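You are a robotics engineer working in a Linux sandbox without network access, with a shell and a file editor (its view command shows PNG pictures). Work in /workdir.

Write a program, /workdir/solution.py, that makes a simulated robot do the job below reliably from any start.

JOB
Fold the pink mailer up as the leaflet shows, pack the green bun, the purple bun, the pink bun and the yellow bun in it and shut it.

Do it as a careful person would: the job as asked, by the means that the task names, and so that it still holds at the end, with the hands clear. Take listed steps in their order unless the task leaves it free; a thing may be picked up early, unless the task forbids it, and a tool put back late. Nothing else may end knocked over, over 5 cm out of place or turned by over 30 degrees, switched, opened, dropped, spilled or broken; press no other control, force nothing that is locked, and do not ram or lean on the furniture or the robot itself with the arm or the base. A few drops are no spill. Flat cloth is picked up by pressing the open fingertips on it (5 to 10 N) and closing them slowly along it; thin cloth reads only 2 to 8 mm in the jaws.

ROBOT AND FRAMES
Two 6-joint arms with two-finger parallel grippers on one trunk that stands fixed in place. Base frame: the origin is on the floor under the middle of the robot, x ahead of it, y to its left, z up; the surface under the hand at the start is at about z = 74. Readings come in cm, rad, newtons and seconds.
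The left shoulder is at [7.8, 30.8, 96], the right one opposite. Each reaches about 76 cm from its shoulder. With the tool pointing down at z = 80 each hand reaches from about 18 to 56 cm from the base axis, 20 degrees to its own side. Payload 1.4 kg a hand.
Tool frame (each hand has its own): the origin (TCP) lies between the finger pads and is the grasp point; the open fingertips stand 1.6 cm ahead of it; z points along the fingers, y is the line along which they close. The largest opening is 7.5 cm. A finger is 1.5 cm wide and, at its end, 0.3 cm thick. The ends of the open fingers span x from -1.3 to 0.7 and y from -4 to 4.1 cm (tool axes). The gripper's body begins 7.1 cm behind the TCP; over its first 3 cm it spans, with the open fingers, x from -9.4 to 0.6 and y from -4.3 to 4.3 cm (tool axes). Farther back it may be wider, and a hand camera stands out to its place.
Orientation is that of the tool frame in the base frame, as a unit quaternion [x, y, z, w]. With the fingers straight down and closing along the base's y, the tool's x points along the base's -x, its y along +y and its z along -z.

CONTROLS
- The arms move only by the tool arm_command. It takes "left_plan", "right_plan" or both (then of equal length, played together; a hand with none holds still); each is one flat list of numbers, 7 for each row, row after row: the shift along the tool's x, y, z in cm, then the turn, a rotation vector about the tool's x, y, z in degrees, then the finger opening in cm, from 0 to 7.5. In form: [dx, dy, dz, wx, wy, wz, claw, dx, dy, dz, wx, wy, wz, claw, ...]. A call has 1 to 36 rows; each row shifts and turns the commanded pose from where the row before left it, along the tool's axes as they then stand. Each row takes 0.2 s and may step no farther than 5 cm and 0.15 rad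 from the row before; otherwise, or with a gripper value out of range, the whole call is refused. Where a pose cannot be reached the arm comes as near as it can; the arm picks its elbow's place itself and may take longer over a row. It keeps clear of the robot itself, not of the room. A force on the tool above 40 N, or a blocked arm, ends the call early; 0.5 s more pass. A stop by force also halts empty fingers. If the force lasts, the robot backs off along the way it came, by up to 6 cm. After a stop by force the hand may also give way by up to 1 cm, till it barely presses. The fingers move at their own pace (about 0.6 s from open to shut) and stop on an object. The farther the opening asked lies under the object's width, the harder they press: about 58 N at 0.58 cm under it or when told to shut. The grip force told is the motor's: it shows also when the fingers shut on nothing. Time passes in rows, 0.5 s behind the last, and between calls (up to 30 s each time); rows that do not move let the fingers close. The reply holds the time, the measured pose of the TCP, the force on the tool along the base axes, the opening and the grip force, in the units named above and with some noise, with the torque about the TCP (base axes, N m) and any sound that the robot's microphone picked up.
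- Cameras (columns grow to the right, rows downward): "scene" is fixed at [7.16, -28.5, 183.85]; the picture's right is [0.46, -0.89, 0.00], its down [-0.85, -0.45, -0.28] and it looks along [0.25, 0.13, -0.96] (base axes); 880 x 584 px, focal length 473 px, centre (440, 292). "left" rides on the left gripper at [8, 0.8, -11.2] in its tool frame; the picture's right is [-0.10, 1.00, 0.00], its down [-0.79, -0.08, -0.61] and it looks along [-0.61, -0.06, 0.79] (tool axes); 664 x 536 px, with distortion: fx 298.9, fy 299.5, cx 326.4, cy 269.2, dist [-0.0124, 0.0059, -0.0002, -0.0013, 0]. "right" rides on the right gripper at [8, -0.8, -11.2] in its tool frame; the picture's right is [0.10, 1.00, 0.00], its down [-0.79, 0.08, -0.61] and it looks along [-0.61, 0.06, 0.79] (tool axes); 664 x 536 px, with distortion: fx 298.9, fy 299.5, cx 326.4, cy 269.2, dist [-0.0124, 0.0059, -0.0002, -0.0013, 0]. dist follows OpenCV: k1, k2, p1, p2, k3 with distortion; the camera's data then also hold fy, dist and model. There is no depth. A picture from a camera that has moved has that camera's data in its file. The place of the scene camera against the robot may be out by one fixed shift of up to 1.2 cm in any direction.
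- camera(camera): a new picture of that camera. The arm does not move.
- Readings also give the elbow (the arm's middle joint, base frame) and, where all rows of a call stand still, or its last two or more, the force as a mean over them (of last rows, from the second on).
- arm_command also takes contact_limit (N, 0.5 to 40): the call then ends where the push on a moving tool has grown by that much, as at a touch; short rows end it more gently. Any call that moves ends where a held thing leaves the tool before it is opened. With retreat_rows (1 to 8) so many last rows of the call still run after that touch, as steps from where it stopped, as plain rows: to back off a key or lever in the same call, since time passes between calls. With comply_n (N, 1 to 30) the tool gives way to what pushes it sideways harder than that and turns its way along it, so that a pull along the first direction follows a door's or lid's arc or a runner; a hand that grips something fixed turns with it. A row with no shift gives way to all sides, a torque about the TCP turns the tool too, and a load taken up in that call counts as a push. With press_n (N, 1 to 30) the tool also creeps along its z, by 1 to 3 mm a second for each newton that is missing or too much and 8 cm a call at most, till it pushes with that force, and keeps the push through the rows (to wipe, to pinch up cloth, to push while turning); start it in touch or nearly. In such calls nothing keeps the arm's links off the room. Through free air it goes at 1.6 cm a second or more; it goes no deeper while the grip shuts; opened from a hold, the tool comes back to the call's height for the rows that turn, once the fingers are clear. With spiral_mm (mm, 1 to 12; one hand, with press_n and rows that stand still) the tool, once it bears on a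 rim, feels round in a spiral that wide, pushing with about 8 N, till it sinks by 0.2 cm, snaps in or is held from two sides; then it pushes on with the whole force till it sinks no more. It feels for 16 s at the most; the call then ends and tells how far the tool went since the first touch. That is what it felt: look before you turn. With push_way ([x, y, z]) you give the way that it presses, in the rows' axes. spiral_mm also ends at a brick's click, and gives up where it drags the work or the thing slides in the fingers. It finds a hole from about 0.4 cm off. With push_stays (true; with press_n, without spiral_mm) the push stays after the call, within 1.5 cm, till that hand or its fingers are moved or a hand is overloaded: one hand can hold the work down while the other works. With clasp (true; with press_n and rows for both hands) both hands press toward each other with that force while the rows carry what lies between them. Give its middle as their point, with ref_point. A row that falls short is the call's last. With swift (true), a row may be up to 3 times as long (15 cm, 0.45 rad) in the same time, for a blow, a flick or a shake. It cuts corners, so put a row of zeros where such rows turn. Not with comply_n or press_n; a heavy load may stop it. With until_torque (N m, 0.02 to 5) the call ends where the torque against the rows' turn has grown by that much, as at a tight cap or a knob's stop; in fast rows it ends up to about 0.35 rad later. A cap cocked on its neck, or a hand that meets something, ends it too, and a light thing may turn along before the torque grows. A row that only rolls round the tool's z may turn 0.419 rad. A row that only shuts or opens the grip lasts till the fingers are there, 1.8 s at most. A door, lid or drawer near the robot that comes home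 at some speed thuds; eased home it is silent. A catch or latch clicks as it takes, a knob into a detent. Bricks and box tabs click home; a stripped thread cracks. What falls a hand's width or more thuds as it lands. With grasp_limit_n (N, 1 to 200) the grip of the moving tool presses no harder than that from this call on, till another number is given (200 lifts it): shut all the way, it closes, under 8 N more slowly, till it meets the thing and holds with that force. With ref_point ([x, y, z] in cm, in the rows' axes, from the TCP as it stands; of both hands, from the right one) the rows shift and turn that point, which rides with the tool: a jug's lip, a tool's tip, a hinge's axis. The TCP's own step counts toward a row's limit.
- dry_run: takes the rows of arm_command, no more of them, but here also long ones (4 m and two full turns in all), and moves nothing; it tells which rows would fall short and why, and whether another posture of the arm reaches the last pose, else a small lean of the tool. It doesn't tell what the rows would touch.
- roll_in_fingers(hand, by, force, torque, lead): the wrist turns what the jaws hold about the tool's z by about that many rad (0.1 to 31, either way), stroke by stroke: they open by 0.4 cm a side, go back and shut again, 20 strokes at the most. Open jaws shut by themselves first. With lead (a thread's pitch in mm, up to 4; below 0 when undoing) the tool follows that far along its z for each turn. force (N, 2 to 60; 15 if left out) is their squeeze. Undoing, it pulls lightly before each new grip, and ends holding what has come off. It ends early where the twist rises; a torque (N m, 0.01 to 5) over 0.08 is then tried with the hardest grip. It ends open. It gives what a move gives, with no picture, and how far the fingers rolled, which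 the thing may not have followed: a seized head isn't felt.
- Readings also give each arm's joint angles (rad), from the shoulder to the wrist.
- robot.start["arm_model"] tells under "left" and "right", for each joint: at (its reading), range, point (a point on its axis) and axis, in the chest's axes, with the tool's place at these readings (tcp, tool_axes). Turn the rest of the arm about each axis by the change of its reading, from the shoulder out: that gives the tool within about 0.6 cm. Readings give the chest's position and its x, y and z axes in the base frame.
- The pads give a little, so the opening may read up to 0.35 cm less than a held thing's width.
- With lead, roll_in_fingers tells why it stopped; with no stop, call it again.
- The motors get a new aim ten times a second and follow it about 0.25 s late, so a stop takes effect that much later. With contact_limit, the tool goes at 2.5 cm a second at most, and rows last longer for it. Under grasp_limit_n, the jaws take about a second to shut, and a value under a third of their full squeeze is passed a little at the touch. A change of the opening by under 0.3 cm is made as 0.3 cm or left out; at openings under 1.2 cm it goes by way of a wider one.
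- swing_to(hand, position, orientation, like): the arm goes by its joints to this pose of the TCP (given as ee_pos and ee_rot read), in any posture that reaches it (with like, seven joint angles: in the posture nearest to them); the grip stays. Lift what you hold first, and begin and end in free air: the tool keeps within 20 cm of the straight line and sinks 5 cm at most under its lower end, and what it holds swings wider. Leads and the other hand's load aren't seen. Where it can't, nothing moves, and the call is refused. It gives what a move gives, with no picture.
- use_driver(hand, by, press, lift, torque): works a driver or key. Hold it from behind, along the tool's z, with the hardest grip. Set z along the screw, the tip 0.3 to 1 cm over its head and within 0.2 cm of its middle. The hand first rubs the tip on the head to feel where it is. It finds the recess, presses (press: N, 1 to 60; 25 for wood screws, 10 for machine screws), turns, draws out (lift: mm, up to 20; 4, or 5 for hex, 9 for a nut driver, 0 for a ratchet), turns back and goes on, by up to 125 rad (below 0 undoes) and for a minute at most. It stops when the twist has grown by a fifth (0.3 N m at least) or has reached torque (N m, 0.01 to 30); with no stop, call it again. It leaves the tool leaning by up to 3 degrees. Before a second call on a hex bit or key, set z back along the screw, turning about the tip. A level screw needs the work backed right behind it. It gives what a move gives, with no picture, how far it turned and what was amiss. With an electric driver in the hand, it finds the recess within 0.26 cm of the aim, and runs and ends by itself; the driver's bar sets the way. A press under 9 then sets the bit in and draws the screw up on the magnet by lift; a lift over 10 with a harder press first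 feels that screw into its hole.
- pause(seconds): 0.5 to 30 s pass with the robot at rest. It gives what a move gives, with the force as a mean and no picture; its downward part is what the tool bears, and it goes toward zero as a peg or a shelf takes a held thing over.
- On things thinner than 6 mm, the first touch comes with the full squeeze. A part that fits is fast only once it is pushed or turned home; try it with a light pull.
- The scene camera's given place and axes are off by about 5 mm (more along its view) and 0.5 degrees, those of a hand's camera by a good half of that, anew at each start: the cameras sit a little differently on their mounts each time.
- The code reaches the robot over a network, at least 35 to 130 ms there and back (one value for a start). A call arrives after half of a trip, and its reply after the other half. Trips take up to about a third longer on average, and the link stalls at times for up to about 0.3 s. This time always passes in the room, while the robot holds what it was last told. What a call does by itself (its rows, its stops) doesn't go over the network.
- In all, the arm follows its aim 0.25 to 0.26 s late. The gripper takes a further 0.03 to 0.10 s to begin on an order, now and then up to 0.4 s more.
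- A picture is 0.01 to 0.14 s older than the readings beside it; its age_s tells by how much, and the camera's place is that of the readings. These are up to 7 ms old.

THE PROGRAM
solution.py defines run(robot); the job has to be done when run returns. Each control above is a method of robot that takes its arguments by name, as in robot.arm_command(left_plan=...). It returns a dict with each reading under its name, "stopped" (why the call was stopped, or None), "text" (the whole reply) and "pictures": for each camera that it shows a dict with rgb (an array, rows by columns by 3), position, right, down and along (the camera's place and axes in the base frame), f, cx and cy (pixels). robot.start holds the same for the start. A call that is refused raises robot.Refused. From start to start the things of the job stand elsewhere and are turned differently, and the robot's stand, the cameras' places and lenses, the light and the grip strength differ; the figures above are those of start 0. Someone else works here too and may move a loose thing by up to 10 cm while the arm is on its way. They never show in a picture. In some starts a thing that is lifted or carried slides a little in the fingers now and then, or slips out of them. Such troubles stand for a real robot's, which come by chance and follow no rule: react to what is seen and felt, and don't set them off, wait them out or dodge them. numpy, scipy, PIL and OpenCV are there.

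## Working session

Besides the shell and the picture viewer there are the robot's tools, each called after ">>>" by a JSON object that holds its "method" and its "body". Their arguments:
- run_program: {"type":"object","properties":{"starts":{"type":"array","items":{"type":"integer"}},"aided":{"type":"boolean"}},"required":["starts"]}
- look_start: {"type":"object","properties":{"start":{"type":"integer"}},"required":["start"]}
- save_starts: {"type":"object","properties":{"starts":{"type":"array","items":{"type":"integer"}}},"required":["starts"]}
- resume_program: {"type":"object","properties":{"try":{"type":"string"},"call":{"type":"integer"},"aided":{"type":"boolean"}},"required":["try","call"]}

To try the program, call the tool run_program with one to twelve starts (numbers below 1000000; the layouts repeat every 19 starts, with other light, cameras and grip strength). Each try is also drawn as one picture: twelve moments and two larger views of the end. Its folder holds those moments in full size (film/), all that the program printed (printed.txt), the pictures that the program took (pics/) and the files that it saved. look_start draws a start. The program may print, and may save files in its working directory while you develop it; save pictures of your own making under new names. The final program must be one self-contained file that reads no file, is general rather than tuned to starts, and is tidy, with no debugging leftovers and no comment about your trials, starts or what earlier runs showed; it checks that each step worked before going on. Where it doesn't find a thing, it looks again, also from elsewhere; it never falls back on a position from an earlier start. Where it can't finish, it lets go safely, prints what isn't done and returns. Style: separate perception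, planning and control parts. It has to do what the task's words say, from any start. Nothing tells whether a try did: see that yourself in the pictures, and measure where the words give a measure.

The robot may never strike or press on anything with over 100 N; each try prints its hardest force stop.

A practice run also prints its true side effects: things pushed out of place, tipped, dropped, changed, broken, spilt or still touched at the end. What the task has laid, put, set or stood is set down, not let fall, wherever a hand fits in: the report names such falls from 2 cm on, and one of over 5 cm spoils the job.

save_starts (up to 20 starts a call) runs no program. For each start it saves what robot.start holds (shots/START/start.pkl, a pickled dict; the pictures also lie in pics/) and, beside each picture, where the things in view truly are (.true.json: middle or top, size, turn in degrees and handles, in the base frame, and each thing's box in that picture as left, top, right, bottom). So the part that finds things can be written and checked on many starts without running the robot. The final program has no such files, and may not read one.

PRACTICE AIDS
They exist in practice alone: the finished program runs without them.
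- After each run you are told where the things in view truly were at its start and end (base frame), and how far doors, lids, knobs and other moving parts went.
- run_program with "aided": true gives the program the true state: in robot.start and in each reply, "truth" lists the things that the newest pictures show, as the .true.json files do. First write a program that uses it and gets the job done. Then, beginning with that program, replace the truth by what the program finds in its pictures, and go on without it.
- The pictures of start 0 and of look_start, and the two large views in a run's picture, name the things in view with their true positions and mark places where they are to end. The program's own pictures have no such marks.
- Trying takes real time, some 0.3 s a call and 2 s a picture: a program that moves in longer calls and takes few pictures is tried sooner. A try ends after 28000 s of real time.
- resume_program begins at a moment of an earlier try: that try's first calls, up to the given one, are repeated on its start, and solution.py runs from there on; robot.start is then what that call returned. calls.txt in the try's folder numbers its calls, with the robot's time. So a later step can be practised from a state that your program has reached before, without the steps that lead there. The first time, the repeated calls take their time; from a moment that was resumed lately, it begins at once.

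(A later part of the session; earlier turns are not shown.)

>>> {"method": "run_program", "body": {"starts": [38,39,40,41,44,49,51,54,45,47,50,53], "aided": true}}

```text
start 38: the program ran to its end; ended at 982 s after 633 calls; force stops 0; side effects: none; picture: runs/087_start38/film.png
truly, at the start (base frame, cm): pink mailer middle [30.4, -4.3, 74.1], turned -99.0 degrees; green bun middle [45.7, 16.3, 76.0], turned -110.0 degrees; pink mailer inside top [30.8, -4.3, 74.3], turned -99.0 degrees; purple bun middle [46.9, 32.1, 76.0], turned -146.0 degrees; pink bun middle [49.4, -38.4, 76.0], turned -120.0 degrees; yellow bun middle [24.6, -43.6, 76.0], turned -108.0 degrees; pink mailer right wall top middle [27.4, -23.5, 74.1], turned to -0.0 degrees (shut 90.0, open 0.0); pink mailer right outer wall middle [27.9, -20.1, 74.1], turned to -0.0 degrees (shut 90.0, open 0.0); pink mailer right inner wall middle [26.8, -26.9, 74.1], turned to -0.0 degrees (shut 90.0, open 0.0); pink mailer right back ear middle [36.2, -20.1, 74.1], turned to 0.0 degrees (shut 90.0, open 0.0); pink mailer right front ear middle [20.1, -17.6, 74.1], turned to -0.0 degrees (shut 90.0, open 0.0); pink mailer right lid wing middle [44.5, -20.7, 74.1], turned to 0.0 degrees (shut 90.0, open 0.0); pink mailer back wall middle [38.6, -5.6, 74.1], turned to -0.0 degrees (shut 90.0, open 0.0); pink mailer lid middle [46.7, -6.9, 74.1], turned to -0.0 degrees (shut 90.0, open 0.0); pink mailer front wall middle [22.2, -3.0, 74.1], turned to 0.0 degrees (shut 90.0, open 0.0); pink mailer tuck flap middle [54.4, -8.1, 74.1], turned to -0.0 degrees (shut 90.0, open 0.0)
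truly, at the end (base frame, cm): pink mailer left wall top middle [27.4, 25.4, 80.4], turned to 90.6 degrees (shut 90.0, open 0.0); pink mailer left outer wall middle [27.4, 25.7, 77.3], turned to 89.6 degrees (shut 90.0, open 0.0); pink mailer left lid wing middle [27.7, 24.5, 77.9], turned to 90.9 degrees (shut 90.0, open 0.0); pink mailer left front ear middle [24.5, 25.1, 77.2], turned to 89.5 degrees (shut 90.0, open 0.0); pink mailer lid middle [28.5, 12.9, 80.2], turned to 91.4 degrees (shut 90.0, open 0.0); pink mailer back wall middle [33.6, 13.3, 77.3], turned to 91.2 degrees (shut 90.0, open 0.0); pink mailer front wall middle [23.3, 12.4, 77.3], turned to 89.2 degrees (shut 90.0, open 0.0); pink mailer tuck flap middle [23.6, 12.5, 77.2], turned to 88.2 degrees (shut 90.0, open 0.0)
truly, parts that move: pink mailer right wall top turns from 90 (shut) to 0 (open) degrees: -0 at the start, -0 to 98.4 on the way, 84.7 at the end; pink mailer right outer wall turns from 90 (shut) to 0 (open) degrees: -0 at the start, -0 to 90.4 on the way, 89.6 at the end; pink mailer right inner wall turns from 90 (shut) to 0 (open) degrees: -0 at the start, -0 to 110.2 on the way, 94.7 at the end; pink mailer right back ear turns from 90 (shut) to 0 (open) degrees: 0 at the start, 0 to 153.4 on the way, 89.4 at the end; pink mailer right front ear turns from 90 (shut) to 0 (open) degrees: -0 at the start, -11.3 to 153.9 on the way, 89.5 at the end; pink mailer right lid wing turns from 90 (shut) to 0 (open) degrees: 0 at the start, 0 to 152.2 on the way, 89.2 at the end; pink mailer back wall turns from 90 (shut) to 0 (open) degrees: -0 at the start, -0 to 138.7 on the way, 91.2 at the end; pink mailer lid turns from 90 (shut) to 0 (open) degrees: -0 at the start, -1.9 to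 91.4 on the way, 91.4 at the end
could not pack the green bun: the arm was stopped: stopped in row 13 (left hand): the held thing left the tool; the commanded pose is now the measured one
could not pack the pink bun: the arm was stopped: stopped in row 9 (right hand): the held thing left the tool; the commanded pose is now the measured one

start 39: the program ran to its end; ended at 1170 s after 759 calls; force stops 0; side effects: none; picture: runs/087_start39/film.png
truly, at the start (base frame, cm): pink mailer middle [39.0, -9.2, 74.1], turned -79.0 degrees; green bun middle [59.5, 18.1, 76.0], turned -3.0 degrees; pink mailer inside top [39.4, -9.1, 74.3], turned -79.0 degrees; purple bun middle [33.5, 32.0, 76.0], turned -121.0 degrees; pink bun middle [67.9, -42.5, 76.0], turned -83.0 degrees; yellow bun middle [27.8, -41.0, 76.0], turned -16.0 degrees; pink mailer left wall top middle [35.2, 9.9, 74.1], turned to -0.0 degrees (shut 90.0, open 0.0); pink mailer right front ear middle [34.0, -25.3, 74.1], turned to -0.0 degrees (shut 90.0, open 0.0); pink mailer left outer wall middle [35.9, 6.5, 74.1], turned to -0.0 degrees (shut 90.0, open 0.0); pink mailer left inner wall middle [34.5, 13.2, 74.1], turned to -0.0 degrees (shut 90.0, open 0.0); pink mailer left front ear middle [28.1, 3.6, 74.1], turned to -0.0 degrees (shut 90.0, open 0.0); pink mailer right outer wall middle [42.2, -24.9, 74.1], turned to -0.0 degrees (shut 90.0, open 0.0); pink mailer front wall middle [30.9, -10.8, 74.1], turned to 0.0 degrees (shut 90.0, open 0.0); pink mailer right wall top middle [42.9, -28.3, 74.1], turned to -0.0 degrees (shut 90.0, open 0.0); pink mailer left back ear middle [44.1, 6.9, 74.1], turned to 0.0 degrees (shut 90.0, open 0.0); pink mailer right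 inner wall middle [43.6, -31.6, 74.1], turned to -0.0 degrees (shut 90.0, open 0.0)
truly, at the end (base frame, cm): pink mailer left wall top middle [28.3, 25.5, 80.4], turned to 92.5 degrees (shut 90.0, open 0.0); pink mailer left outer wall middle [28.2, 25.9, 77.3], turned to 89.6 degrees (shut 90.0, open 0.0); pink mailer left lid wing middle [28.5, 24.8, 78.1], turned to 89.1 degrees (shut 90.0, open 0.0); pink mailer left front ear middle [25.4, 25.2, 77.2], turned to 89.4 degrees (shut 90.0, open 0.0); pink mailer lid middle [29.9, 13.1, 80.4], turned to 89.9 degrees (shut 90.0, open 0.0); pink mailer back wall middle [34.9, 13.8, 77.3], turned to 91.2 degrees (shut 90.0, open 0.0); pink mailer tuck flap middle [25.0, 12.5, 77.4], turned to 89.8 degrees (shut 90.0, open 0.0); pink mailer front wall middle [24.7, 12.5, 77.3], turned to 89.1 degrees (shut 90.0, open 0.0); pink mailer right wall top middle [31.4, 0.7, 80.4], turned to 92.6 degrees (shut 90.0, open 0.0)
truly, parts that move: pink mailer left wall top turns from 90 (shut) to 0 (open) degrees: -0 at the start, -0 to 93.7 on the way, 92.5 at the end; pink mailer right front ear turns from 90 (shut) to 0 (open) degrees: -0 at the start, -1.1 to 153.5 on the way, 89.4 at the end; pink mailer left outer wall turns from 90 (shut) to 0 (open) degrees: -0 at the start, -0 to 90.4 on the way, 89.6 at the end; pink mailer left inner wall turns from 90 (shut) to 0 (open) degrees: -0 at the start, -0 to 109.8 on the way, 86.8 at the end; pink mailer left front ear turns from 90 (shut) to 0 (open) degrees: -0 at the start, -11 to 153.7 on the way, 89.4 at the end; pink mailer right outer wall turns from 90 (shut) to 0 (open) degrees: -0 at the start, -0 to 90.4 on the way, 89.6 at the end; pink mailer front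 wall turns from 90 (shut) to 0 (open) degrees: 0 at the start, 0 to 139 on the way, 89.1 at the end; pink mailer right wall top turns from 90 (shut) to 0 (open) degrees: -0 at the start, -0 to 97.1 on the way, 92.6 at the end
could not clear the table: the arm was stopped: stopped in row 5 (right hand): the held thing left the tool; the commanded pose is now the measured one
could not clear the table: the yellow bun is not in the hand
could not clear the table: the green bun is not as it was seen
could not pack the purple bun: the arm was stopped: stopped in row 3 (left hand): the held thing left the tool; the commanded pose is now the measured one
could not pack the pink bun: the arm was stopped: stopped in row 10 (right hand): the held thing left the tool; the commanded pose is now the measured one
could not pack the pink bun: the arm was stopped: stopped in row 2 (right hand): the held thing left the tool; the commanded pose is now the measured one
could not pack the yellow bun: the arm was stopped: stopped in row 15 (right hand): the held thing left the tool; the commanded pose is now the measured one
could not pack the yellow bun: the yellow bun is not in the hand

start 40: the program ran to its end; ended at 885 s after 574 calls; force stops 0; side effects: none; picture: runs/087_start40/film.png
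truly, at the start (base frame, cm): pink mailer middle [31.2, -12.6, 74.1], turned -102.0 degrees; green bun middle [57.6, 16.4, 76.0], turned 72.0 degrees; pink mailer inside top [31.6, -12.7, 74.3], turned -102.0 degrees; purple bun middle [42.4, 16.6, 76.0], turned -47.0 degrees; pink bun middle [39.6, -37.9, 76.0], turned 109.0 degrees; yellow bun middle [44.9, -57.9, 76.0], turned -37.0 degrees; pink mailer left front ear middle [26.3, 3.5, 74.1], turned to -0.0 degrees (shut 90.0, open 0.0); pink mailer right outer wall middle [27.8, -28.3, 74.1], turned to -0.0 degrees (shut 90.0, open 0.0); pink mailer right wall top middle [27.1, -31.7, 74.1], turned to -0.0 degrees (shut 90.0, open 0.0); pink mailer right back ear middle [36.0, -28.8, 74.1], turned to 0.0 degrees (shut 90.0, open 0.0); pink mailer left outer wall middle [34.6, 3.0, 74.1], turned to -0.0 degrees (shut 90.0, open 0.0); pink mailer right front ear middle [20.1, -25.3, 74.1], turned to -0.0 degrees (shut 90.0, open 0.0); pink mailer left wall top middle [35.3, 6.4, 74.1], turned to -0.0 degrees (shut 90.0, open 0.0); pink mailer right inner wall middle [26.4, -35.0, 74.1], turned to -0.0 degrees (shut 90.0, open 0.0); pink mailer left inner wall middle [36.0, 9.7, 74.1], turned to -0.0 degrees (shut 90.0, open 0.0); pink mailer front wall middle [23.1, -10.9, 74.1], turned to 0.0 degrees (shut 90.0, open 0.0)
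truly, at the end (base frame, cm): pink mailer left wall top middle [28.1, 25.1, 80.5], turned to 89.0 degrees (shut 90.0, open 0.0); pink mailer left outer wall middle [28.1, 25.4, 77.3], turned to 89.6 degrees (shut 90.0, open 0.0); pink mailer left lid wing middle [28.3, 24.3, 78.0], turned to 89.0 degrees (shut 90.0, open 0.0); pink mailer left front ear middle [25.2, 24.8, 77.2], turned to 89.4 degrees (shut 90.0, open 0.0); pink mailer lid middle [29.2, 12.6, 80.3], turned to 90.9 degrees (shut 90.0, open 0.0); pink mailer tuck flap middle [24.3, 12.2, 77.3], turned to 88.7 degrees (shut 90.0, open 0.0); pink mailer front wall middle [24.0, 12.2, 77.3], turned to 89.2 degrees (shut 90.0, open 0.0); pink mailer back wall middle [34.2, 13.1, 77.3], turned to 91.2 degrees (shut 90.0, open 0.0); pink mailer right wall top middle [30.3, 0.2, 80.4], turned to 93.0 degrees (shut 90.0, open 0.0)
truly, parts that move: pink mailer left front ear turns from 90 (shut) to 0 (open) degrees: -0 at the start, -6.1 to 153.8 on the way, 89.4 at the end; pink mailer right outer wall turns from 90 (shut) to 0 (open) degrees: -0 at the start, -0 to 90.4 on the way, 89.6 at the end; pink mailer right wall top turns from 90 (shut) to 0 (open) degrees: -0 at the start, -0 to 98.7 on the way, 93 at the end; pink mailer right back ear turns from 90 (shut) to 0 (open) degrees: 0 at the start, 0 to 157.7 on the way, 89.4 at the end; pink mailer left outer wall turns from 90 (shut) to 0 (open) degrees: -0 at the start, -0 to 90.4 on the way, 89.6 at the end; pink mailer right front ear turns from 90 (shut) to 0 (open) degrees: -0 at the start, -12 to 152.8 on the way, 89.4 at the end; pink mailer left wall top turns from 90 (shut) to 0 (open) degrees: -0 at the start, -0 to 98.8 on the way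, 89 at the end; pink mailer right inner wall turns from 90 (shut) to 0 (open) degrees: -0 at the start, -0 to 110.5 on the way, 86.3 at the end

start 41: the program ran to its end; ended at 929 s after 555 calls; force stops 0; side effects: none; picture: runs/087_start41/film.png
truly, at the start (base frame, cm): pink mailer middle [30.4, -7.5, 74.1], turned -120.0 degrees; green bun middle [53.0, 19.7, 76.0], turned 129.0 degrees; pink mailer inside top [30.8, -7.7, 74.3], turned -120.0 degrees; purple bun middle [36.4, 23.3, 76.0], turned 64.0 degrees; pink bun middle [49.5, -45.1, 76.0], turned -136.0 degrees; yellow bun middle [31.4, -48.1, 76.0], turned 164.0 degrees; pink mailer front wall middle [23.3, -3.3, 74.1], turned to 0.0 degrees (shut 90.0, open 0.0); pink mailer left front ear middle [30.8, 9.3, 74.1], turned to -0.0 degrees (shut 90.0, open 0.0); pink mailer right back ear middle [30.1, -24.4, 74.1], turned to 0.0 degrees (shut 90.0, open 0.0); pink mailer right lid wing middle [37.6, -27.9, 74.1], turned to 0.0 degrees (shut 90.0, open 0.0); pink mailer left outer wall middle [38.5, 6.3, 74.1], turned to -0.0 degrees (shut 90.0, open 0.0); pink mailer right outer wall middle [22.4, -21.3, 74.1], turned to -0.0 degrees (shut 90.0, open 0.0); pink mailer right wall top middle [20.6, -24.4, 74.1], turned to -0.0 degrees (shut 90.0, open 0.0); pink mailer back wall middle [37.6, -11.7, 74.1], turned to -0.0 degrees (shut 90.0, open 0.0); pink mailer left wall top middle [40.2, 9.3, 74.1], turned to -0.0 degrees (shut 90.0, open 0.0); pink mailer right inner wall middle [18.9, -27.3, 74.1], turned to 0.0 degrees (shut 90.0, open 0.0)
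truly, at the end (base frame, cm): pink mailer left wall top middle [27.7, 25.0, 80.4], turned to 92.0 degrees (shut 90.0, open 0.0); pink mailer left outer wall middle [27.7, 25.3, 77.3], turned to 89.6 degrees (shut 90.0, open 0.0); pink mailer left lid wing middle [27.9, 24.1, 78.0], turned to 90.4 degrees (shut 90.0, open 0.0); pink mailer left inner wall middle [27.7, 24.6, 77.4], turned to 87.3 degrees (shut 90.0, open 0.0); pink mailer left front ear middle [24.8, 24.7, 77.2], turned to 89.4 degrees (shut 90.0, open 0.0); pink mailer lid middle [28.8, 12.5, 80.3], turned to 90.0 degrees (shut 90.0, open 0.0); pink mailer back wall middle [33.9, 12.9, 77.3], turned to 91.2 degrees (shut 90.0, open 0.0); pink mailer tuck flap middle [23.9, 12.0, 77.4], turned to 89.6 degrees (shut 90.0, open 0.0); pink mailer front wall middle [23.7, 12.0, 77.3], turned to 89.1 degrees (shut 90.0, open 0.0); pink mailer right wall top middle [30.0, 0.0, 80.5], turned to 89.5 degrees (shut 90.0, open 0.0)
truly, parts that move: pink mailer front wall turns from 90 (shut) to 0 (open) degrees: 0 at the start, 0 to 139 on the way, 89.1 at the end; pink mailer left front ear turns from 90 (shut) to 0 (open) degrees: -0 at the start, -1.1 to 153.5 on the way, 89.4 at the end; pink mailer right back ear turns from 90 (shut) to 0 (open) degrees: 0 at the start, 0 to 154.4 on the way, 89.4 at the end; pink mailer right lid wing turns from 90 (shut) to 0 (open) degrees: 0 at the start, -1.5 to 152.2 on the way, 89.5 at the end; pink mailer left outer wall turns from 90 (shut) to 0 (open) degrees: -0 at the start, -0 to 90.4 on the way, 89.6 at the end; pink mailer right outer wall turns from 90 (shut) to 0 (open) degrees: -0 at the start, -0 to 90.4 on the way, 89.6 at the end; pink mailer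 right wall top turns from 90 (shut) to 0 (open) degrees: -0 at the start, -0 to 98.9 on the way, 89.5 at the end; pink mailer back wall turns from 90 (shut) to 0 (open) degrees: -0 at the start, -0 to 138 on the way, 91.2 at the end

start 44: the program ran to its end; ended at 969 s after 596 calls; force stops 0; side effects: none; picture: runs/087_start44/film.png
truly, at the start (base frame, cm): pink mailer middle [31.1, 8.2, 74.1], turned -118.0 degrees; green bun middle [52.2, 29.6, 76.0], turned 124.0 degrees; pink mailer inside top [31.4, 8.1, 74.3], turned -118.0 degrees; purple bun middle [24.8, 33.1, 76.0], turned 43.0 degrees; pink bun middle [47.0, -26.7, 76.0], turned -28.0 degrees; yellow bun middle [27.0, -25.8, 76.0], turned -78.0 degrees; pink mailer right back ear middle [31.5, -8.6, 74.1], turned to 0.0 degrees (shut 90.0, open 0.0); pink mailer left front ear middle [30.7, 25.1, 74.1], turned to -0.0 degrees (shut 90.0, open 0.0); pink mailer left outer wall middle [38.5, 22.4, 74.1], turned to -0.0 degrees (shut 90.0, open 0.0); pink mailer left wall top middle [40.1, 25.5, 74.1], turned to -0.0 degrees (shut 90.0, open 0.0); pink mailer right lid wing middle [39.1, -11.8, 74.1], turned to 0.0 degrees (shut 90.0, open 0.0); pink mailer left inner wall middle [41.7, 28.5, 74.1], turned to -0.0 degrees (shut 90.0, open 0.0); pink mailer right outer wall middle [23.6, -5.9, 74.1], turned to -0.0 degrees (shut 90.0, open 0.0); pink mailer right wall top middle [22.0, -9.0, 74.1], turned to -0.0 degrees (shut 90.0, open 0.0); pink mailer right inner wall middle [20.5, -12.0, 74.1], turned to -0.0 degrees (shut 90.0, open 0.0); pink mailer left back ear middle [45.1, 17.5, 74.1], turned to 0.0 degrees (shut 90.0, open 0.0)
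truly, at the end (base frame, cm): pink mailer left wall top middle [27.3, 27.1, 80.5], turned to 88.3 degrees (shut 90.0, open 0.0); pink mailer left outer wall middle [27.2, 27.5, 77.3], turned to 89.6 degrees (shut 90.0, open 0.0); pink mailer left lid wing middle [27.5, 26.2, 78.0], turned to 92.1 degrees (shut 90.0, open 0.0); pink mailer left inner wall middle [27.3, 26.7, 77.4], turned to 91.0 degrees (shut 90.0, open 0.0); pink mailer left front ear middle [24.4, 26.7, 77.2], turned to 89.4 degrees (shut 90.0, open 0.0); pink mailer lid middle [29.1, 14.7, 80.3], turned to 90.8 degrees (shut 90.0, open 0.0); pink mailer back wall middle [34.1, 15.4, 77.3], turned to 91.2 degrees (shut 90.0, open 0.0); pink mailer tuck flap middle [24.2, 14.0, 77.3], turned to 88.8 degrees (shut 90.0, open 0.0); pink mailer front wall middle [23.9, 14.0, 77.3], turned to 89.2 degrees (shut 90.0, open 0.0); pink mailer right wall top middle [30.8, 2.3, 80.5], turned to 83.3 degrees (shut 90.0, open 0.0); pink mailer right inner wall middle [30.8, 2.7, 77.5], turned to 96.0 degrees (shut 90.0, open 0.0); pink mailer right outer wall middle [30.9, 2.0, 77.3], turned to 89.6 degrees (shut 90.0, open 0.0)
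truly, parts that move: pink mailer right back ear turns from 90 (shut) to 0 (open) degrees: 0 at the start, 0 to 152.3 on the way, 89.4 at the end; pink mailer left front ear turns from 90 (shut) to 0 (open) degrees: -0 at the start, -5.3 to 153.1 on the way, 89.4 at the end; pink mailer left outer wall turns from 90 (shut) to 0 (open) degrees: -0 at the start, -0 to 90.4 on the way, 89.6 at the end; pink mailer left wall top turns from 90 (shut) to 0 (open) degrees: -0 at the start, -0 to 98.6 on the way, 88.3 at the end; pink mailer right lid wing turns from 90 (shut) to 0 (open) degrees: 0 at the start, 0 to 148.8 on the way, 89 at the end; pink mailer left inner wall turns from 90 (shut) to 0 (open) degrees: -0 at the start, -0 to 112.4 on the way, 91 at the end; pink mailer right outer wall turns from 90 (shut) to 0 (open) degrees: -0 at the start, -0 to 90.4 on the way, 89.6 at the end; pink mailer right wall top turns from 90 (shut) to 0 (open) degrees: -0 at the start, -0 to 96.7 on the way, 83.3 at the end

start 49: the program ran to its end; ended at 895 s after 578 calls; force stops 0; side effects: none; picture: runs/087_start49/film.png
truly, at the start (base frame, cm): pink mailer middle [27.1, -10.7, 74.1], turned -86.0 degrees; green bun middle [19.3, 20.1, 76.0], turned -177.0 degrees; pink mailer inside top [27.5, -10.7, 74.3], turned -86.0 degrees; purple bun middle [35.0, 17.9, 76.0], turned 63.0 degrees; pink bun middle [57.2, -36.8, 76.0], turned -2.0 degrees; yellow bun middle [33.1, -42.9, 76.0], turned 50.0 degrees; pink mailer left outer wall middle [25.8, 5.3, 74.1], turned to -0.0 degrees (shut 90.0, open 0.0); pink mailer left back ear middle [34.1, 4.6, 74.1], turned to 0.0 degrees (shut 90.0, open 0.0); pink mailer left wall top middle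 [25.6, 8.7, 74.1], turned to -0.0 degrees (shut 90.0, open 0.0); pink mailer left front ear middle [17.8, 3.4, 74.1], turned to -0.0 degrees (shut 90.0, open 0.0); pink mailer left inner wall middle [25.3, 12.1, 74.1], turned to -0.0 degrees (shut 90.0, open 0.0); pink mailer back wall middle [35.4, -10.1, 74.1], turned to -0.0 degrees (shut 90.0, open 0.0); pink mailer left lid wing middle [42.4, 4.5, 74.1], turned to 0.0 degrees (shut 90.0, open 0.0); pink mailer front wall middle [18.8, -11.3, 74.1], turned to 0.0 degrees (shut 90.0, open 0.0); pink mailer right outer wall middle [28.3, -26.6, 74.1], turned to -0.0 degrees (shut 90.0, open 0.0); pink mailer right back ear middle [36.3, -24.8, 74.1], turned to 0.0 degrees (shut 90.0, open 0.0)
truly, at the end (base frame, cm): pink mailer left wall top middle [29.3, 25.4, 80.5], turned to 88.7 degrees (shut 90.0, open 0.0); pink mailer left outer wall middle [29.2, 25.7, 77.3], turned to 89.6 degrees (shut 90.0, open 0.0); pink mailer left lid wing middle [29.4, 24.6, 78.0], turned to 89.5 degrees (shut 90.0, open 0.0); pink mailer left inner wall middle [29.3, 25.0, 77.4], turned to 90.7 degrees (shut 90.0, open 0.0); pink mailer left front ear middle [26.3, 25.1, 77.2], turned to 89.4 degrees (shut 90.0, open 0.0); pink mailer lid middle [30.4, 12.9, 80.3], turned to 90.6 degrees (shut 90.0, open 0.0); pink mailer tuck flap middle [25.5, 12.4, 77.3], turned to 89.1 degrees (shut 90.0, open 0.0); pink mailer front wall middle [25.2, 12.4, 77.3], turned to 89.1 degrees (shut 90.0, open 0.0); pink mailer back wall middle [35.5, 13.3, 77.3], turned to 91.2 degrees (shut 90.0, open 0.0); pink mailer right wall top middle [31.5, 0.4, 80.4], turned to 92.5 degrees (shut 90.0, open 0.0); pink mailer right lid wing middle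 [31.6, 1.2, 78.0], turned to 89.0 degrees (shut 90.0, open 0.0)
truly, parts that move: pink mailer left outer wall turns from 90 (shut) to 0 (open) degrees: -0 at the start, -0 to 90.4 on the way, 89.6 at the end; pink mailer left back ear turns from 90 (shut) to 0 (open) degrees: 0 at the start, 0 to 150 on the way, 89.4 at the end; pink mailer left wall top turns from 90 (shut) to 0 (open) degrees: -0 at the start, -0 to 97.4 on the way, 88.7 at the end; pink mailer left front ear turns from 90 (shut) to 0 (open) degrees: -0 at the start, -11.4 to 153.4 on the way, 89.4 at the end; pink mailer left inner wall turns from 90 (shut) to 0 (open) degrees: -0 at the start, -0 to 109.9 on the way, 90.7 at the end; pink mailer back wall turns from 90 (shut) to 0 (open) degrees: -0 at the start, -0 to 138.4 on the way, 91.2 at the end; pink mailer left lid wing turns from 90 (shut) to 0 (open) degrees: 0 at the start, -0.8 to 152.7 on the way, 89.5 at the end; pink mailer front wall turns from 90 (shut) to 0 (open) degrees: 0 at the start, 0 to 138.2 on the way, 89.1 at the end

start 51: the program ran to its end; ended at 930 s after 598 calls; force stops 0; side effects: none; picture: runs/087_start51/film.png
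truly, at the start (base frame, cm): pink mailer middle [31.5, 1.4, 74.1], turned -74.0 degrees; green bun middle [34.7, 26.3, 76.0], turned -165.0 degrees; pink mailer inside top [31.9, 1.5, 74.3], turned -74.0 degrees; purple bun middle [43.8, 34.7, 76.0], turned -28.0 degrees; pink bun middle [61.8, -26.4, 76.0], turned -8.0 degrees; yellow bun middle [49.9, -32.2, 76.0], turned -12.0 degrees; pink mailer left outer wall middle [27.1, 16.7, 74.1], turned to -0.0 degrees (shut 90.0, open 0.0); pink mailer left back ear middle [35.3, 17.8, 74.1], turned to 0.0 degrees (shut 90.0, open 0.0); pink mailer left wall top middle [26.2, 20.1, 74.1], turned to -0.0 degrees (shut 90.0, open 0.0); pink mailer left inner wall middle [25.3, 23.4, 74.1], turned to -0.0 degrees (shut 90.0, open 0.0); pink mailer left front ear middle [19.6, 13.3, 74.1], turned to -0.0 degrees (shut 90.0, open 0.0); pink mailer left lid wing middle [43.5, 19.3, 74.1], turned to 0.0 degrees (shut 90.0, open 0.0); pink mailer back wall middle [39.5, 3.6, 74.1], turned to -0.0 degrees (shut 90.0, open 0.0); pink mailer front wall middle [23.6, -0.9, 74.1], turned to 0.0 degrees (shut 90.0, open 0.0); pink mailer lid middle [47.4, 5.9, 74.1], turned to -0.0 degrees (shut 90.0, open 0.0); pink mailer tuck flap middle [54.8, 8.0, 74.1], turned to -0.0 degrees (shut 90.0, open 0.0)
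truly, at the end (base frame, cm): pink mailer left wall top middle [30.4, 24.7, 80.4], turned to 92.9 degrees (shut 90.0, open 0.0); pink mailer left outer wall middle [30.3, 25.0, 77.3], turned to 89.6 degrees (shut 90.0, open 0.0); pink mailer left front ear middle [27.4, 24.5, 77.2], turned to 89.4 degrees (shut 90.0, open 0.0); pink mailer left lid wing middle [30.6, 23.9, 77.9], turned to 89.0 degrees (shut 90.0, open 0.0); pink mailer left inner wall middle [30.4, 24.3, 77.4], turned to 86.4 degrees (shut 90.0, open 0.0); pink mailer lid middle [31.2, 12.2, 80.2], turned to 91.4 degrees (shut 90.0, open 0.0); pink mailer front wall middle [26.0, 11.8, 77.3], turned to 89.2 degrees (shut 90.0, open 0.0); pink mailer tuck flap middle [26.3, 11.9, 77.2], turned to 88.1 degrees (shut 90.0, open 0.0); pink mailer back wall middle [36.3, 12.5, 77.3], turned to 91.2 degrees (shut 90.0, open 0.0); pink mailer right wall top middle [32.1, -0.3, 80.4], turned to 92.5 degrees (shut 90.0, open 0.0)
truly, parts that move: pink mailer left outer wall turns from 90 (shut) to 0 (open) degrees: -0 at the start, -0 to 90.4 on the way, 89.6 at the end; pink mailer left back ear turns from 90 (shut) to 0 (open) degrees: 0 at the start, 0 to 150.2 on the way, 89.4 at the end; pink mailer left wall top turns from 90 (shut) to 0 (open) degrees: -0 at the start, -0 to 94.2 on the way, 92.9 at the end; pink mailer left inner wall turns from 90 (shut) to 0 (open) degrees: -0 at the start, -0 to 111.7 on the way, 86.4 at the end; pink mailer left front ear turns from 90 (shut) to 0 (open) degrees: -0 at the start, -10.6 to 153.7 on the way, 89.4 at the end; pink mailer left lid wing turns from 90 (shut) to 0 (open) degrees: 0 at the start, -1.3 to 151.2 on the way, 89 at the end; pink mailer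 back wall turns from 90 (shut) to 0 (open) degrees: -0 at the start, -0 to 138.2 on the way, 91.2 at the end; pink mailer front wall turns from 90 (shut) to 0 (open) degrees: 0 at the start, 0 to 138.8 on the way, 89.2 at the end
could not pack the purple bun: the purple bun is not as it was seen

start 54: the program ran to its end; ended at 917 s after 590 calls; force stops 0; side effects: none; picture: runs/087_start54/film.png
truly, at the start (base frame, cm): pink mailer middle [36.0, 8.3, 74.1], turned -73.0 degrees; green bun middle [36.2, 39.8, 76.0], turned 33.0 degrees; pink mailer inside top [36.4, 8.5, 74.3], turned -73.0 degrees; purple bun middle [52.9, 37.8, 76.0], turned -112.0 degrees; pink bun middle [51.1, -30.8, 76.0], turned 21.0 degrees; yellow bun middle [29.3, -25.6, 76.0], turned -26.0 degrees; pink mailer right front ear middle [32.4, -8.1, 74.1], turned to -0.0 degrees (shut 90.0, open 0.0); pink mailer front wall middle [28.1, 6.0, 74.1], turned to 0.0 degrees (shut 90.0, open 0.0); pink mailer right outer wall middle [40.6, -7.0, 74.1], turned to -0.0 degrees (shut 90.0, open 0.0); pink mailer right wall top middle [41.6, -10.3, 74.1], turned to -0.0 degrees (shut 90.0, open 0.0); pink mailer right inner wall middle [42.5, -13.6, 74.1], turned to -0.0 degrees (shut 90.0, open 0.0); pink mailer left front ear middle [24.0, 20.2, 74.1], turned to -0.0 degrees (shut 90.0, open 0.0); pink mailer left outer wall middle [31.5, 23.7, 74.1], turned to -0.0 degrees (shut 90.0, open 0.0); pink mailer left wall top middle [30.5, 27.0, 74.1], turned to -0.0 degrees (shut 90.0, open 0.0); pink mailer right back ear middle [48.0, -3.5, 74.1], turned to 0.0 degrees (shut 90.0, open 0.0); pink mailer left back ear middle [39.6, 24.8, 74.1], turned to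 0.0 degrees (shut 90.0, open 0.0)
truly, at the end (base frame, cm): pink mailer left wall top middle [27.8, 27.6, 80.4], turned to 92.8 degrees (shut 90.0, open 0.0); pink mailer left outer wall middle [27.7, 28.0, 77.3], turned to 89.6 degrees (shut 90.0, open 0.0); pink mailer left lid wing middle [28.0, 26.8, 78.0], turned to 91.3 degrees (shut 90.0, open 0.0); pink mailer left inner wall middle [27.8, 27.3, 77.4], turned to 86.5 degrees (shut 90.0, open 0.0); pink mailer left front ear middle [24.8, 27.2, 77.2], turned to 89.4 degrees (shut 90.0, open 0.0); pink mailer lid middle [29.4, 15.2, 80.3], turned to 90.8 degrees (shut 90.0, open 0.0); pink mailer back wall middle [34.4, 15.9, 77.3], turned to 91.2 degrees (shut 90.0, open 0.0); pink mailer tuck flap middle [24.5, 14.6, 77.3], turned to 88.8 degrees (shut 90.0, open 0.0); pink mailer front wall middle [24.2, 14.5, 77.3], turned to 89.2 degrees (shut 90.0, open 0.0); pink mailer right wall top middle [31.0, 2.8, 80.5], turned to 87.8 degrees (shut 90.0, open 0.0); pink mailer right inner wall middle [31.0, 3.2, 77.4], turned to 91.6 degrees (shut 90.0, open 0.0); pink mailer right outer wall middle [31.1, 2.5, 77.3], turned to 89.6 degrees (shut 90.0, open 0.0)
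truly, parts that move: pink mailer right front ear turns from 90 (shut) to 0 (open) degrees: -0 at the start, -5.4 to 152.8 on the way, 89.4 at the end; pink mailer front wall turns from 90 (shut) to 0 (open) degrees: 0 at the start, 0 to 138.4 on the way, 89.2 at the end; pink mailer right outer wall turns from 90 (shut) to 0 (open) degrees: -0 at the start, -0 to 90.4 on the way, 89.6 at the end; pink mailer right wall top turns from 90 (shut) to 0 (open) degrees: -0 at the start, -0 to 98.8 on the way, 87.8 at the end; pink mailer right inner wall turns from 90 (shut) to 0 (open) degrees: -0 at the start, -0 to 111.8 on the way, 91.6 at the end; pink mailer left front ear turns from 90 (shut) to 0 (open) degrees: -0 at the start, -11.6 to 153.6 on the way, 89.4 at the end; pink mailer left outer wall turns from 90 (shut) to 0 (open) degrees: -0 at the start, -0 to 90.4 on the way, 89.6 at the end; pink mailer left wall top turns from 90 (shut) to 0 (open) degrees: -0 at the start, -0 to 99.1 on the way, 92.8 at the end
could not clear the table: the purple bun is not as it was seen

start 45: the program ran to its end; ended at 956 s after 591 calls; force stops 0; side effects: none; picture: runs/087_start45/film.png
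truly, at the start (base frame, cm): pink mailer middle [38.2, -9.4, 74.1], turned -112.0 degrees; green bun middle [55.5, 29.6, 76.0], turned 94.0 degrees; pink mailer inside top [38.6, -9.6, 74.3], turned -112.0 degrees; purple bun middle [60.1, 17.3, 76.0], turned -8.0 degrees; pink bun middle [66.5, -33.9, 76.0], turned 95.0 degrees; yellow bun middle [53.2, -44.2, 76.0], turned 170.0 degrees; pink mailer right outer wall middle [32.2, -24.3, 74.1], turned to -0.0 degrees (shut 90.0, open 0.0); pink mailer right wall top middle [31.0, -27.5, 74.1], turned to -0.0 degrees (shut 90.0, open 0.0); pink mailer right back ear middle [40.3, -26.1, 74.1], turned to 0.0 degrees (shut 90.0, open 0.0); pink mailer right front ear middle [25.1, -20.1, 74.1], turned to -0.0 degrees (shut 90.0, open 0.0); pink mailer right inner wall middle [29.7, -30.6, 74.1], turned to -0.0 degrees (shut 90.0, open 0.0); pink mailer front wall middle [30.5, -6.3, 74.1], turned to 0.0 degrees (shut 90.0, open 0.0); pink mailer back wall middle [45.9, -12.5, 74.1], turned to -0.0 degrees (shut 90.0, open 0.0); pink mailer right lid wing middle [48.2, -28.5, 74.1], turned to 0.0 degrees (shut 90.0, open 0.0); pink mailer lid middle [53.5, -15.5, 74.1], turned to -0.0 degrees (shut 90.0, open 0.0); pink mailer left outer wall middle [44.1, 5.4, 74.1], turned to -0.0 degrees (shut 90.0, open 0.0)
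truly, at the end (base frame, cm): pink mailer left wall top middle [27.1, 25.7, 80.4], turned to 92.8 degrees (shut 90.0, open 0.0); pink mailer left outer wall middle [27.1, 26.0, 77.3], turned to 89.6 degrees (shut 90.0, open 0.0); pink mailer left lid wing middle [27.4, 24.8, 77.9], turned to 91.3 degrees (shut 90.0, open 0.0); pink mailer left inner wall middle [27.2, 25.3, 77.4], turned to 86.6 degrees (shut 90.0, open 0.0); pink mailer left front ear middle [24.2, 25.2, 77.2], turned to 89.4 degrees (shut 90.0, open 0.0); pink mailer lid middle [28.9, 13.3, 80.2], turned to 91.4 degrees (shut 90.0, open 0.0); pink mailer back wall middle [33.9, 14.0, 77.3], turned to 91.2 degrees (shut 90.0, open 0.0); pink mailer front wall middle [23.7, 12.5, 77.3], turned to 89.2 degrees (shut 90.0, open 0.0); pink mailer tuck flap middle [24.0, 12.6, 77.2], turned to 88.2 degrees (shut 90.0, open 0.0); pink mailer right wall top middle [30.6, 0.9, 80.4], turned to 90.5 degrees (shut 90.0, open 0.0); pink mailer right inner wall middle [30.6, 1.3, 77.4], turned to 88.8 degrees (shut 90.0, open 0.0)
truly, parts that move: pink mailer right outer wall turns from 90 (shut) to 0 (open) degrees: -0 at the start, -0 to 90.4 on the way, 89.6 at the end; pink mailer right wall top turns from 90 (shut) to 0 (open) degrees: -0 at the start, -0 to 91.9 on the way, 90.5 at the end; pink mailer right back ear turns from 90 (shut) to 0 (open) degrees: 0 at the start, 0 to 157.4 on the way, 89.4 at the end; pink mailer right front ear turns from 90 (shut) to 0 (open) degrees: -0 at the start, -12 to 152.5 on the way, 89.4 at the end; pink mailer right inner wall turns from 90 (shut) to 0 (open) degrees: -0 at the start, -0 to 111 on the way, 88.8 at the end; pink mailer front wall turns from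 90 (shut) to 0 (open) degrees: 0 at the start, 0 to 138.9 on the way, 89.2 at the end; pink mailer back wall turns from 90 (shut) to 0 (open) degrees: -0 at the start, -0 to 137.5 on the way, 91.2 at the end; pink mailer right lid wing turns from 90 (shut) to 0 (open) degrees: 0 at the start, -0.4 to 151.6 on the way, 89 at the end
could not clear the table: the green bun is not as it was seen

start 47: the program ran to its end; ended at 971 s after 622 calls; force stops 0; side effects: none; picture: runs/087_start47/film.png
truly, at the start (base frame, cm): pink mailer middle [34.2, 0.5, 74.1], turned -108.0 degrees; green bun middle [32.3, 31.4, 76.0], turned 59.0 degrees; pink mailer inside top [34.6, 0.4, 74.3], turned -108.0 degrees; purple bun middle [57.6, 23.8, 76.0], turned -121.0 degrees; pink bun middle [48.1, -28.5, 76.0], turned -37.0 degrees; yellow bun middle [38.8, -46.1, 76.0], turned -74.0 degrees; pink mailer right outer wall middle [29.2, -14.7, 74.1], turned to -0.0 degrees (shut 90.0, open 0.0); pink mailer right wall top middle [28.1, -18.0, 74.1], turned to -0.0 degrees (shut 90.0, open 0.0); pink mailer right inner wall middle [27.0, -21.2, 74.1], turned to -0.0 degrees (shut 90.0, open 0.0); pink mailer right back ear middle [37.3, -16.1, 74.1], turned to 0.0 degrees (shut 90.0, open 0.0); pink mailer right front ear middle [21.8, -11.0, 74.1], turned to -0.0 degrees (shut 90.0, open 0.0); pink mailer front wall middle [26.3, 3.1, 74.1], turned to 0.0 degrees (shut 90.0, open 0.0); pink mailer left front ear middle [31.1, 17.1, 74.1], turned to -0.0 degrees (shut 90.0, open 0.0); pink mailer left outer wall middle [39.3, 15.7, 74.1], turned to -0.0 degrees (shut 90.0, open 0.0); pink mailer right lid wing middle [45.4, -18.0, 74.1],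 turned to 0.0 degrees (shut 90.0, open 0.0); pink mailer left wall top middle [40.4, 19.0, 74.1], turned to -0.0 degrees (shut 90.0, open 0.0)
truly, at the end (base frame, cm): pink mailer left wall top middle [29.6, 24.4, 80.4], turned to 93.0 degrees (shut 90.0, open 0.0); pink mailer left outer wall middle [29.5, 24.7, 77.3], turned to 89.6 degrees (shut 90.0, open 0.0); pink mailer left lid wing middle [29.8, 23.6, 77.9], turned to 89.6 degrees (shut 90.0, open 0.0); pink mailer left inner wall middle [29.6, 24.0, 77.3], turned to 86.3 degrees (shut 90.0, open 0.0); pink mailer left front ear middle [26.6, 24.1, 77.2], turned to 89.4 degrees (shut 90.0, open 0.0); pink mailer lid middle [30.8, 11.9, 80.2], turned to 91.4 degrees (shut 90.0, open 0.0); pink mailer back wall middle [35.8, 12.4, 77.3], turned to 91.2 degrees (shut 90.0, open 0.0); pink mailer front wall middle [25.6, 11.4, 77.3], turned to 89.2 degrees (shut 90.0, open 0.0); pink mailer tuck flap middle [25.9, 11.4, 77.2], turned to 88.2 degrees (shut 90.0, open 0.0); pink mailer right wall top middle [32.0, -0.6, 80.5], turned to 85.9 degrees (shut 90.0, open 0.0)
truly, parts that move: pink mailer right outer wall turns from 90 (shut) to 0 (open) degrees: -0 at the start, -0 to 90.4 on the way, 89.6 at the end; pink mailer right wall top turns from 90 (shut) to 0 (open) degrees: -0 at the start, -0 to 99 on the way, 85.9 at the end; pink mailer right inner wall turns from 90 (shut) to 0 (open) degrees: -0 at the start, -0 to 112.2 on the way, 93.5 at the end; pink mailer right back ear turns from 90 (shut) to 0 (open) degrees: 0 at the start, 0 to 154.3 on the way, 89.4 at the end; pink mailer right front ear turns from 90 (shut) to 0 (open) degrees: -0 at the start, -11.4 to 152.3 on the way, 89.4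 at the end; pink mailer front wall turns from 90 (shut) to 0 (open) degrees: 0 at the start, 0 to 138.6 on the way, 89.2 at the end; pink mailer left front ear turns from 90 (shut) to 0 (open) degrees: -0 at the start, -5.7 to 153.1 on the way, 89.4 at the end; pink mailer left outer wall turns from 90 (shut) to 0 (open) degrees: -0 at the start, -0 to 90.4 on the way, 89.6 at the end
could not clear the table: the arm was stopped: stopped in row 4 (left hand): the held thing left the tool; the commanded pose is now the measured one
could not clear the table: the green bun is not as it was seen
could not pack the purple bun: the arm was stopped: stopped in row 11 (left hand): the held thing left the tool; the commanded pose is now the measured one

start 50: the program ran to its end; ended at 1090 s after 657 calls; force stops 0; side effects: none; picture: runs/087_start50/film.png
truly, at the start (base frame, cm): pink mailer middle [29.2, -5.6, 74.1], turned -63.0 degrees; green bun middle [28.9, 19.3, 76.0], turned -106.0 degrees; pink mailer inside top [29.5, -5.4, 74.3], turned -63.0 degrees; purple bun middle [32.0, 26.8, 76.0], turned 81.0 degrees; pink bun middle [50.2, -29.8, 76.0], turned -56.0 degrees; yellow bun middle [33.3, -42.1, 76.0], turned 104.0 degrees; pink mailer left back ear middle [29.7, 11.3, 74.1], turned to 0.0 degrees (shut 90.0, open 0.0); pink mailer right outer wall middle [36.5, -19.8, 74.1], turned to -0.0 degrees (shut 90.0, open 0.0); pink mailer right wall top middle [38.1, -22.9, 74.1], turned to -0.0 degrees (shut 90.0, open 0.0); pink mailer right front ear middle [28.7, -22.4, 74.1], turned to -0.0 degrees (shut 90.0, open 0.0); pink mailer left lid wing middle [37.4, 14.4, 74.1], turned to 0.0 degrees (shut 90.0, open 0.0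); pink mailer right inner wall middle [39.7, -25.9, 74.1], turned to -0.0 degrees (shut 90.0, open 0.0); pink mailer left outer wall middle [21.8, 8.7, 74.1], turned to -0.0 degrees (shut 90.0, open 0.0); pink mailer right back ear middle [43.2, -14.9, 74.1], turned to 0.0 degrees (shut 90.0, open 0.0); pink mailer back wall middle [36.6, -1.7, 74.1], turned to -0.0 degrees (shut 90.0, open 0.0); pink mailer left wall top middle [20.2, 11.8, 74.1], turned to -0.0 degrees (shut 90.0, open 0.0)
truly, at the end (base frame, cm): pink mailer left wall top middle [28.4, 26.1, 80.4], turned to 93.2 degrees (shut 90.0, open 0.0); pink mailer left outer wall middle [28.4, 26.5, 77.3], turned to 89.6 degrees (shut 90.0, open 0.0); pink mailer left lid wing middle [28.6, 25.4, 78.0], turned to 89.2 degrees (shut 90.0, open 0.0); pink mailer left front ear middle [25.5, 25.8, 77.2], turned to 89.4 degrees (shut 90.0, open 0.0); pink mailer left inner wall middle [28.4, 25.7, 77.3], turned to 86.1 degrees (shut 90.0, open 0.0); pink mailer lid middle [29.9, 13.7, 80.3], turned to 90.6 degrees (shut 90.0, open 0.0); pink mailer tuck flap middle [25.0, 13.1, 77.3], turned to 89.0 degrees (shut 90.0, open 0.0); pink mailer front wall middle [24.7, 13.1, 77.3], turned to 89.1 degrees (shut 90.0, open 0.0); pink mailer back wall middle [34.9, 14.3, 77.3], turned to 91.2 degrees (shut 90.0, open 0.0); pink mailer right wall top middle [31.3, 1.3, 80.4], turned to 92.0 degrees (shut 90.0, open 0.0)
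truly, parts that move: pink mailer left back ear turns from 90 (shut) to 0 (open) degrees: 0 at the start, 0 to 152.9 on the way, 89.4 at the end; pink mailer right outer wall turns from 90 (shut) to 0 (open) degrees: -0 at the start, -0 to 90.4 on the way, 89.6 at the end; pink mailer right wall top turns from 90 (shut) to 0 (open) degrees: -0 at the start, -0 to 98.9 on the way, 92 at the end; pink mailer right front ear turns from 90 (shut) to 0 (open) degrees: -0 at the start, -0.7 to 153.5 on the way, 89.4 at the end; pink mailer left lid wing turns from 90 (shut) to 0 (open) degrees: 0 at the start, -1.1 to 151.9 on the way, 89.2 at the end; pink mailer right inner wall turns from 90 (shut) to 0 (open) degrees: -0 at the start, -0.1 to 111.2 on the way, 87.4 at the end; pink mailer left outer wall turns from 90 (shut) to 0 (open) degrees: -0 at the start, -0 to 90.4 on the way, 89.6 at the end; pink mailer right back ear turns from 90 (shut) to 0 (open) degrees: 0 at the start, -11.5 to 157.3 on the way, 89.4 at the end
could not clear the table: the arm was stopped: stopped in row 7 (left hand): the held thing left the tool; the commanded pose is now the measured one
could not pack the pink bun: the pink bun is not as it was seen
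could not pack the pink bun: the arm was stopped: stopped in row 6 (right hand): the held thing left the tool; the commanded pose is now the measured one

start 53: the program ran to its end; ended at 952 s after 608 calls; force stops 0; side effects: none; picture: runs/087_start53/film.png
truly, at the start (base frame, cm): pink mailer middle [28.3, -6.1, 74.1], turned -77.0 degrees; green bun middle [27.4, 32.7, 76.0], turned -146.0 degrees; pink mailer inside top [28.7, -6.0, 74.3], turned -77.0 degrees; purple bun middle [50.2, 18.0, 76.0], turned 141.0 degrees; pink bun middle [18.9, -44.8, 76.0], turned -56.0 degrees; yellow bun middle [52.3, -30.0, 76.0], turned -165.0 degrees; pink mailer right outer wall middle [31.8, -21.7, 74.1], turned to -0.0 degrees (shut 90.0, open 0.0); pink mailer right front ear middle [23.6, -22.3, 74.1], turned to -0.0 degrees (shut 90.0, open 0.0); pink mailer right wall top middle [32.6, -25.1, 74.1], turned to -0.0 degrees (shut 90.0, open 0.0); pink mailer right inner wall middle [33.3, -28.4, 74.1], turned to -0.0 degrees (shut 90.0, open 0.0); pink mailer right back ear middle [39.5, -18.7, 74.1], turned to 0.0 degrees (shut 90.0, open 0.0); pink mailer front wall middle [20.3, -7.9, 74.1], turned to 0.0 degrees (shut 90.0, open 0.0); pink mailer back wall middle [36.5, -4.3, 74.1], turned to -0.0 degrees (shut 90.0, open 0.0); pink mailer right lid wing middle [47.4, -16.2, 74.1], turned to 0.0 degrees (shut 90.0, open 0.0); pink mailer lid middle [44.4, -2.5, 74.1], turned to -0.0 degrees (shut 90.0, open 0.0); pink mailer left front ear middle [17.2, 6.6, 74.1], turned to -0.0 degrees (shut 90.0, open 0.0)
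truly, at the end (base frame, cm): pink mailer left wall top middle [27.9, 25.9, 80.4], turned to 91.6 degrees (shut 90.0, open 0.0); pink mailer left outer wall middle [27.9, 26.2, 77.3], turned to 89.6 degrees (shut 90.0, open 0.0); pink mailer left lid wing middle [28.2, 25.0, 78.0], turned to 91.5 degrees (shut 90.0, open 0.0); pink mailer left front ear middle [25.0, 25.5, 77.2], turned to 89.5 degrees (shut 90.0, open 0.0); pink mailer lid middle [29.5, 13.4, 80.2], turned to 91.1 degrees (shut 90.0, open 0.0); pink mailer back wall middle [34.6, 14.1, 77.3], turned to 91.2 degrees (shut 90.0, open 0.0); pink mailer tuck flap middle [24.7, 12.8, 77.2], turned to 88.5 degrees (shut 90.0, open 0.0); pink mailer front wall middle [24.4, 12.8, 77.3], turned to 89.2 degrees (shut 90.0, open 0.0); pink mailer right wall top middle [31.1, 1.0, 80.5], turned to 87.0 degrees (shut 90.0, open 0.0)
truly, parts that move: pink mailer right outer wall turns from 90 (shut) to 0 (open) degrees: -0 at the start, -0 to 90.4 on the way, 89.6 at the end; pink mailer right front ear turns from 90 (shut) to 0 (open) degrees: -0 at the start, -5.5 to 152.9 on the way, 89.5 at the end; pink mailer right wall top turns from 90 (shut) to 0 (open) degrees: -0 at the start, -0 to 98.9 on the way, 87 at the end; pink mailer right inner wall turns from 90 (shut) to 0 (open) degrees: -0 at the start, -0 to 111.2 on the way, 92.3 at the end; pink mailer right back ear turns from 90 (shut) to 0 (open) degrees: 0 at the start, -11.2 to 152.8 on the way, 89.4 at the end; pink mailer front wall turns from 90 (shut) to 0 (open) degrees: 0 at the start, 0 to 138.5 on the way, 89.2 at the end; pink mailer back wall turns from 90 (shut) to 0 (open) degrees: -0 at the start, -0 to 138.4 on the way, 91.2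 at the end; pink mailer right lid wing turns from 90 (shut) to 0 (open) degrees: 0 at the start, -5.6 to 150.4 on the way, 89 at the end
could not clear the table: the purple bun is not as it was seen
```

```bash
cd /workdir/dev; cd ../runs; for d in 087_*; do echo -n "$d: "; awk '/^## pack/{p=1} p&&/ bun \[/{l=$0} /checkpoint pack/{match(l,/in box.*/); printf "%s; ", substr(l,RSTART+7,RLENGTH)}' $d/log.txt; echo; done; grep -hE "!! call" 087_*/log.txt | sed -E 's/.*call [0-9]+ //; s/row [0-9]+/row N/; s/[0-9]+ N/X N/' | cut -c1-150 | sort | uniq -c | sort -rn; grep -c "leant" 087_*/log.txt | grep -v ":0"; grep -hE "see .* share 0\.[0-4]" 087_*/log.txt | cut -c1-110
```

```text
087_start38: [1.   2.84 2.3 ] yaw 0 tilt 0; [0.91 8.24 2.3 ] yaw 0 tilt 0; [ 0.9  -2.97  2.3 ] yaw 0 tilt 0; [ 1.09 -8.27  2.3 ] yaw 1 tilt 0; 
087_start39: [1.15 3.08 2.3 ] yaw 3 tilt 0; [0.85 8.49 2.3 ] yaw -1 tilt 0; [ 0.89 -3.23  2.3 ] yaw 0 tilt 0; [ 1.2  -8.55  2.3 ] yaw 1 tilt 0; 
087_start40: [0.9 2.9 2.3] yaw -2 tilt 0; [0.75 8.41 2.3 ] yaw 0 tilt 0; [ 0.9 -2.9  2.3] yaw 1 tilt 0; [ 1.  -8.1  2.3] yaw 0 tilt 0; 
087_start41: [0.9  2.77 2.3 ] yaw 1 tilt 0; [0.74 7.99 2.3 ] yaw 1 tilt 0; [ 0.9 -3.1  2.3] yaw 0 tilt 0; [ 0.7 -8.1  2.3] yaw 0 tilt 0; 
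087_start44: [1.1 3.  2.3] yaw 0 tilt 0; [1.1 8.2 2.3] yaw -2 tilt 0; [ 0.85 -3.09  2.3 ] yaw 1 tilt 0; [ 0.94 -8.18  2.3 ] yaw 0 tilt 0; 
087_start45: [1.  3.  2.3] yaw -1 tilt 0; [1.05 8.52 2.3 ] yaw 0 tilt 0; [ 1.29 -2.66  2.3 ] yaw -3 tilt 0; [ 0.9  -8.47  2.3 ] yaw 2 tilt 0; 
087_start47: [0.85 2.92 2.3 ] yaw 1 tilt 0; [1.1 8.3 2.3] yaw -3 tilt 0; [ 1.  -2.8  2.3] yaw 0 tilt 0; [ 0.8 -8.1  2.3] yaw 1 tilt 0; 
087_start49: [0.8 3.1 2.3] yaw -1 tilt 0; [0.86 8.02 2.3 ] yaw 1 tilt 0; [ 0.9 -3.   2.3] yaw 1 tilt 0; [ 1.1 -8.   2.3] yaw 1 tilt 0; 
087_start50: [0.75 2.91 2.3 ] yaw 0 tilt 0; [0.92 8.04 2.3 ] yaw 0 tilt 0; [ 1.   -2.87  2.3 ] yaw -1 tilt 0; [ 0.78 -7.98  2.3 ] yaw 0 tilt 0; 
087_start51: [0.9 3.  2.3] yaw -1 tilt 0; [0.85 8.42 2.3 ] yaw -1 tilt 0; [ 1.16 -3.28  2.3 ] yaw 0 tilt 0; [ 0.98 -7.87  2.3 ] yaw 1 tilt 0; 
087_start53: [0.85 3.12 2.3 ] yaw 1 tilt 0; [0.96 8.12 2.3 ] yaw -1 tilt 0; [ 0.9 -2.8  2.3] yaw 2 tilt 0; [ 0.9 -8.2  2.3] yaw -1 tilt 0; 
087_start54: [0.89 3.03 2.3 ] yaw 0 tilt 0; [1.11 8.24 2.3 ] yaw 1 tilt 0; [ 0.9  -2.87  2.3 ] yaw 2 tilt 0; [ 0.79 -8.18  2.3 ] yaw 2 tilt 0; 
     24 ['heard: click']
     13 ['stopped in row N (left hand): the held thing left the tool; the commanded pose is now the measured one']
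      7 ['stopped in row N (right hand): the held thing left the tool; the commanded pose is now the measured one']
t622 #371 see l 32.45 -0.56 4.5 moved [ 0.39 -0.18  2.12] share 0.49/123 f=89 b=89 lfe=90 lbe=90 lo=90 lt=90 l
t707 #432 see r 31.87 -0.46 -2.7 moved [-0.27  0.11 -1.58] share 0.49/115 f=89 b=89 lfe=90 lbe=90 lo=90 lt=90 
t635 #403 see l 32.65 -0.24 0.7 moved [ 0.06 -0.17  0.33] share 0.48/115 f=89 b=89 lfe=90 lbe=90 lo=90 lt=90 l
```

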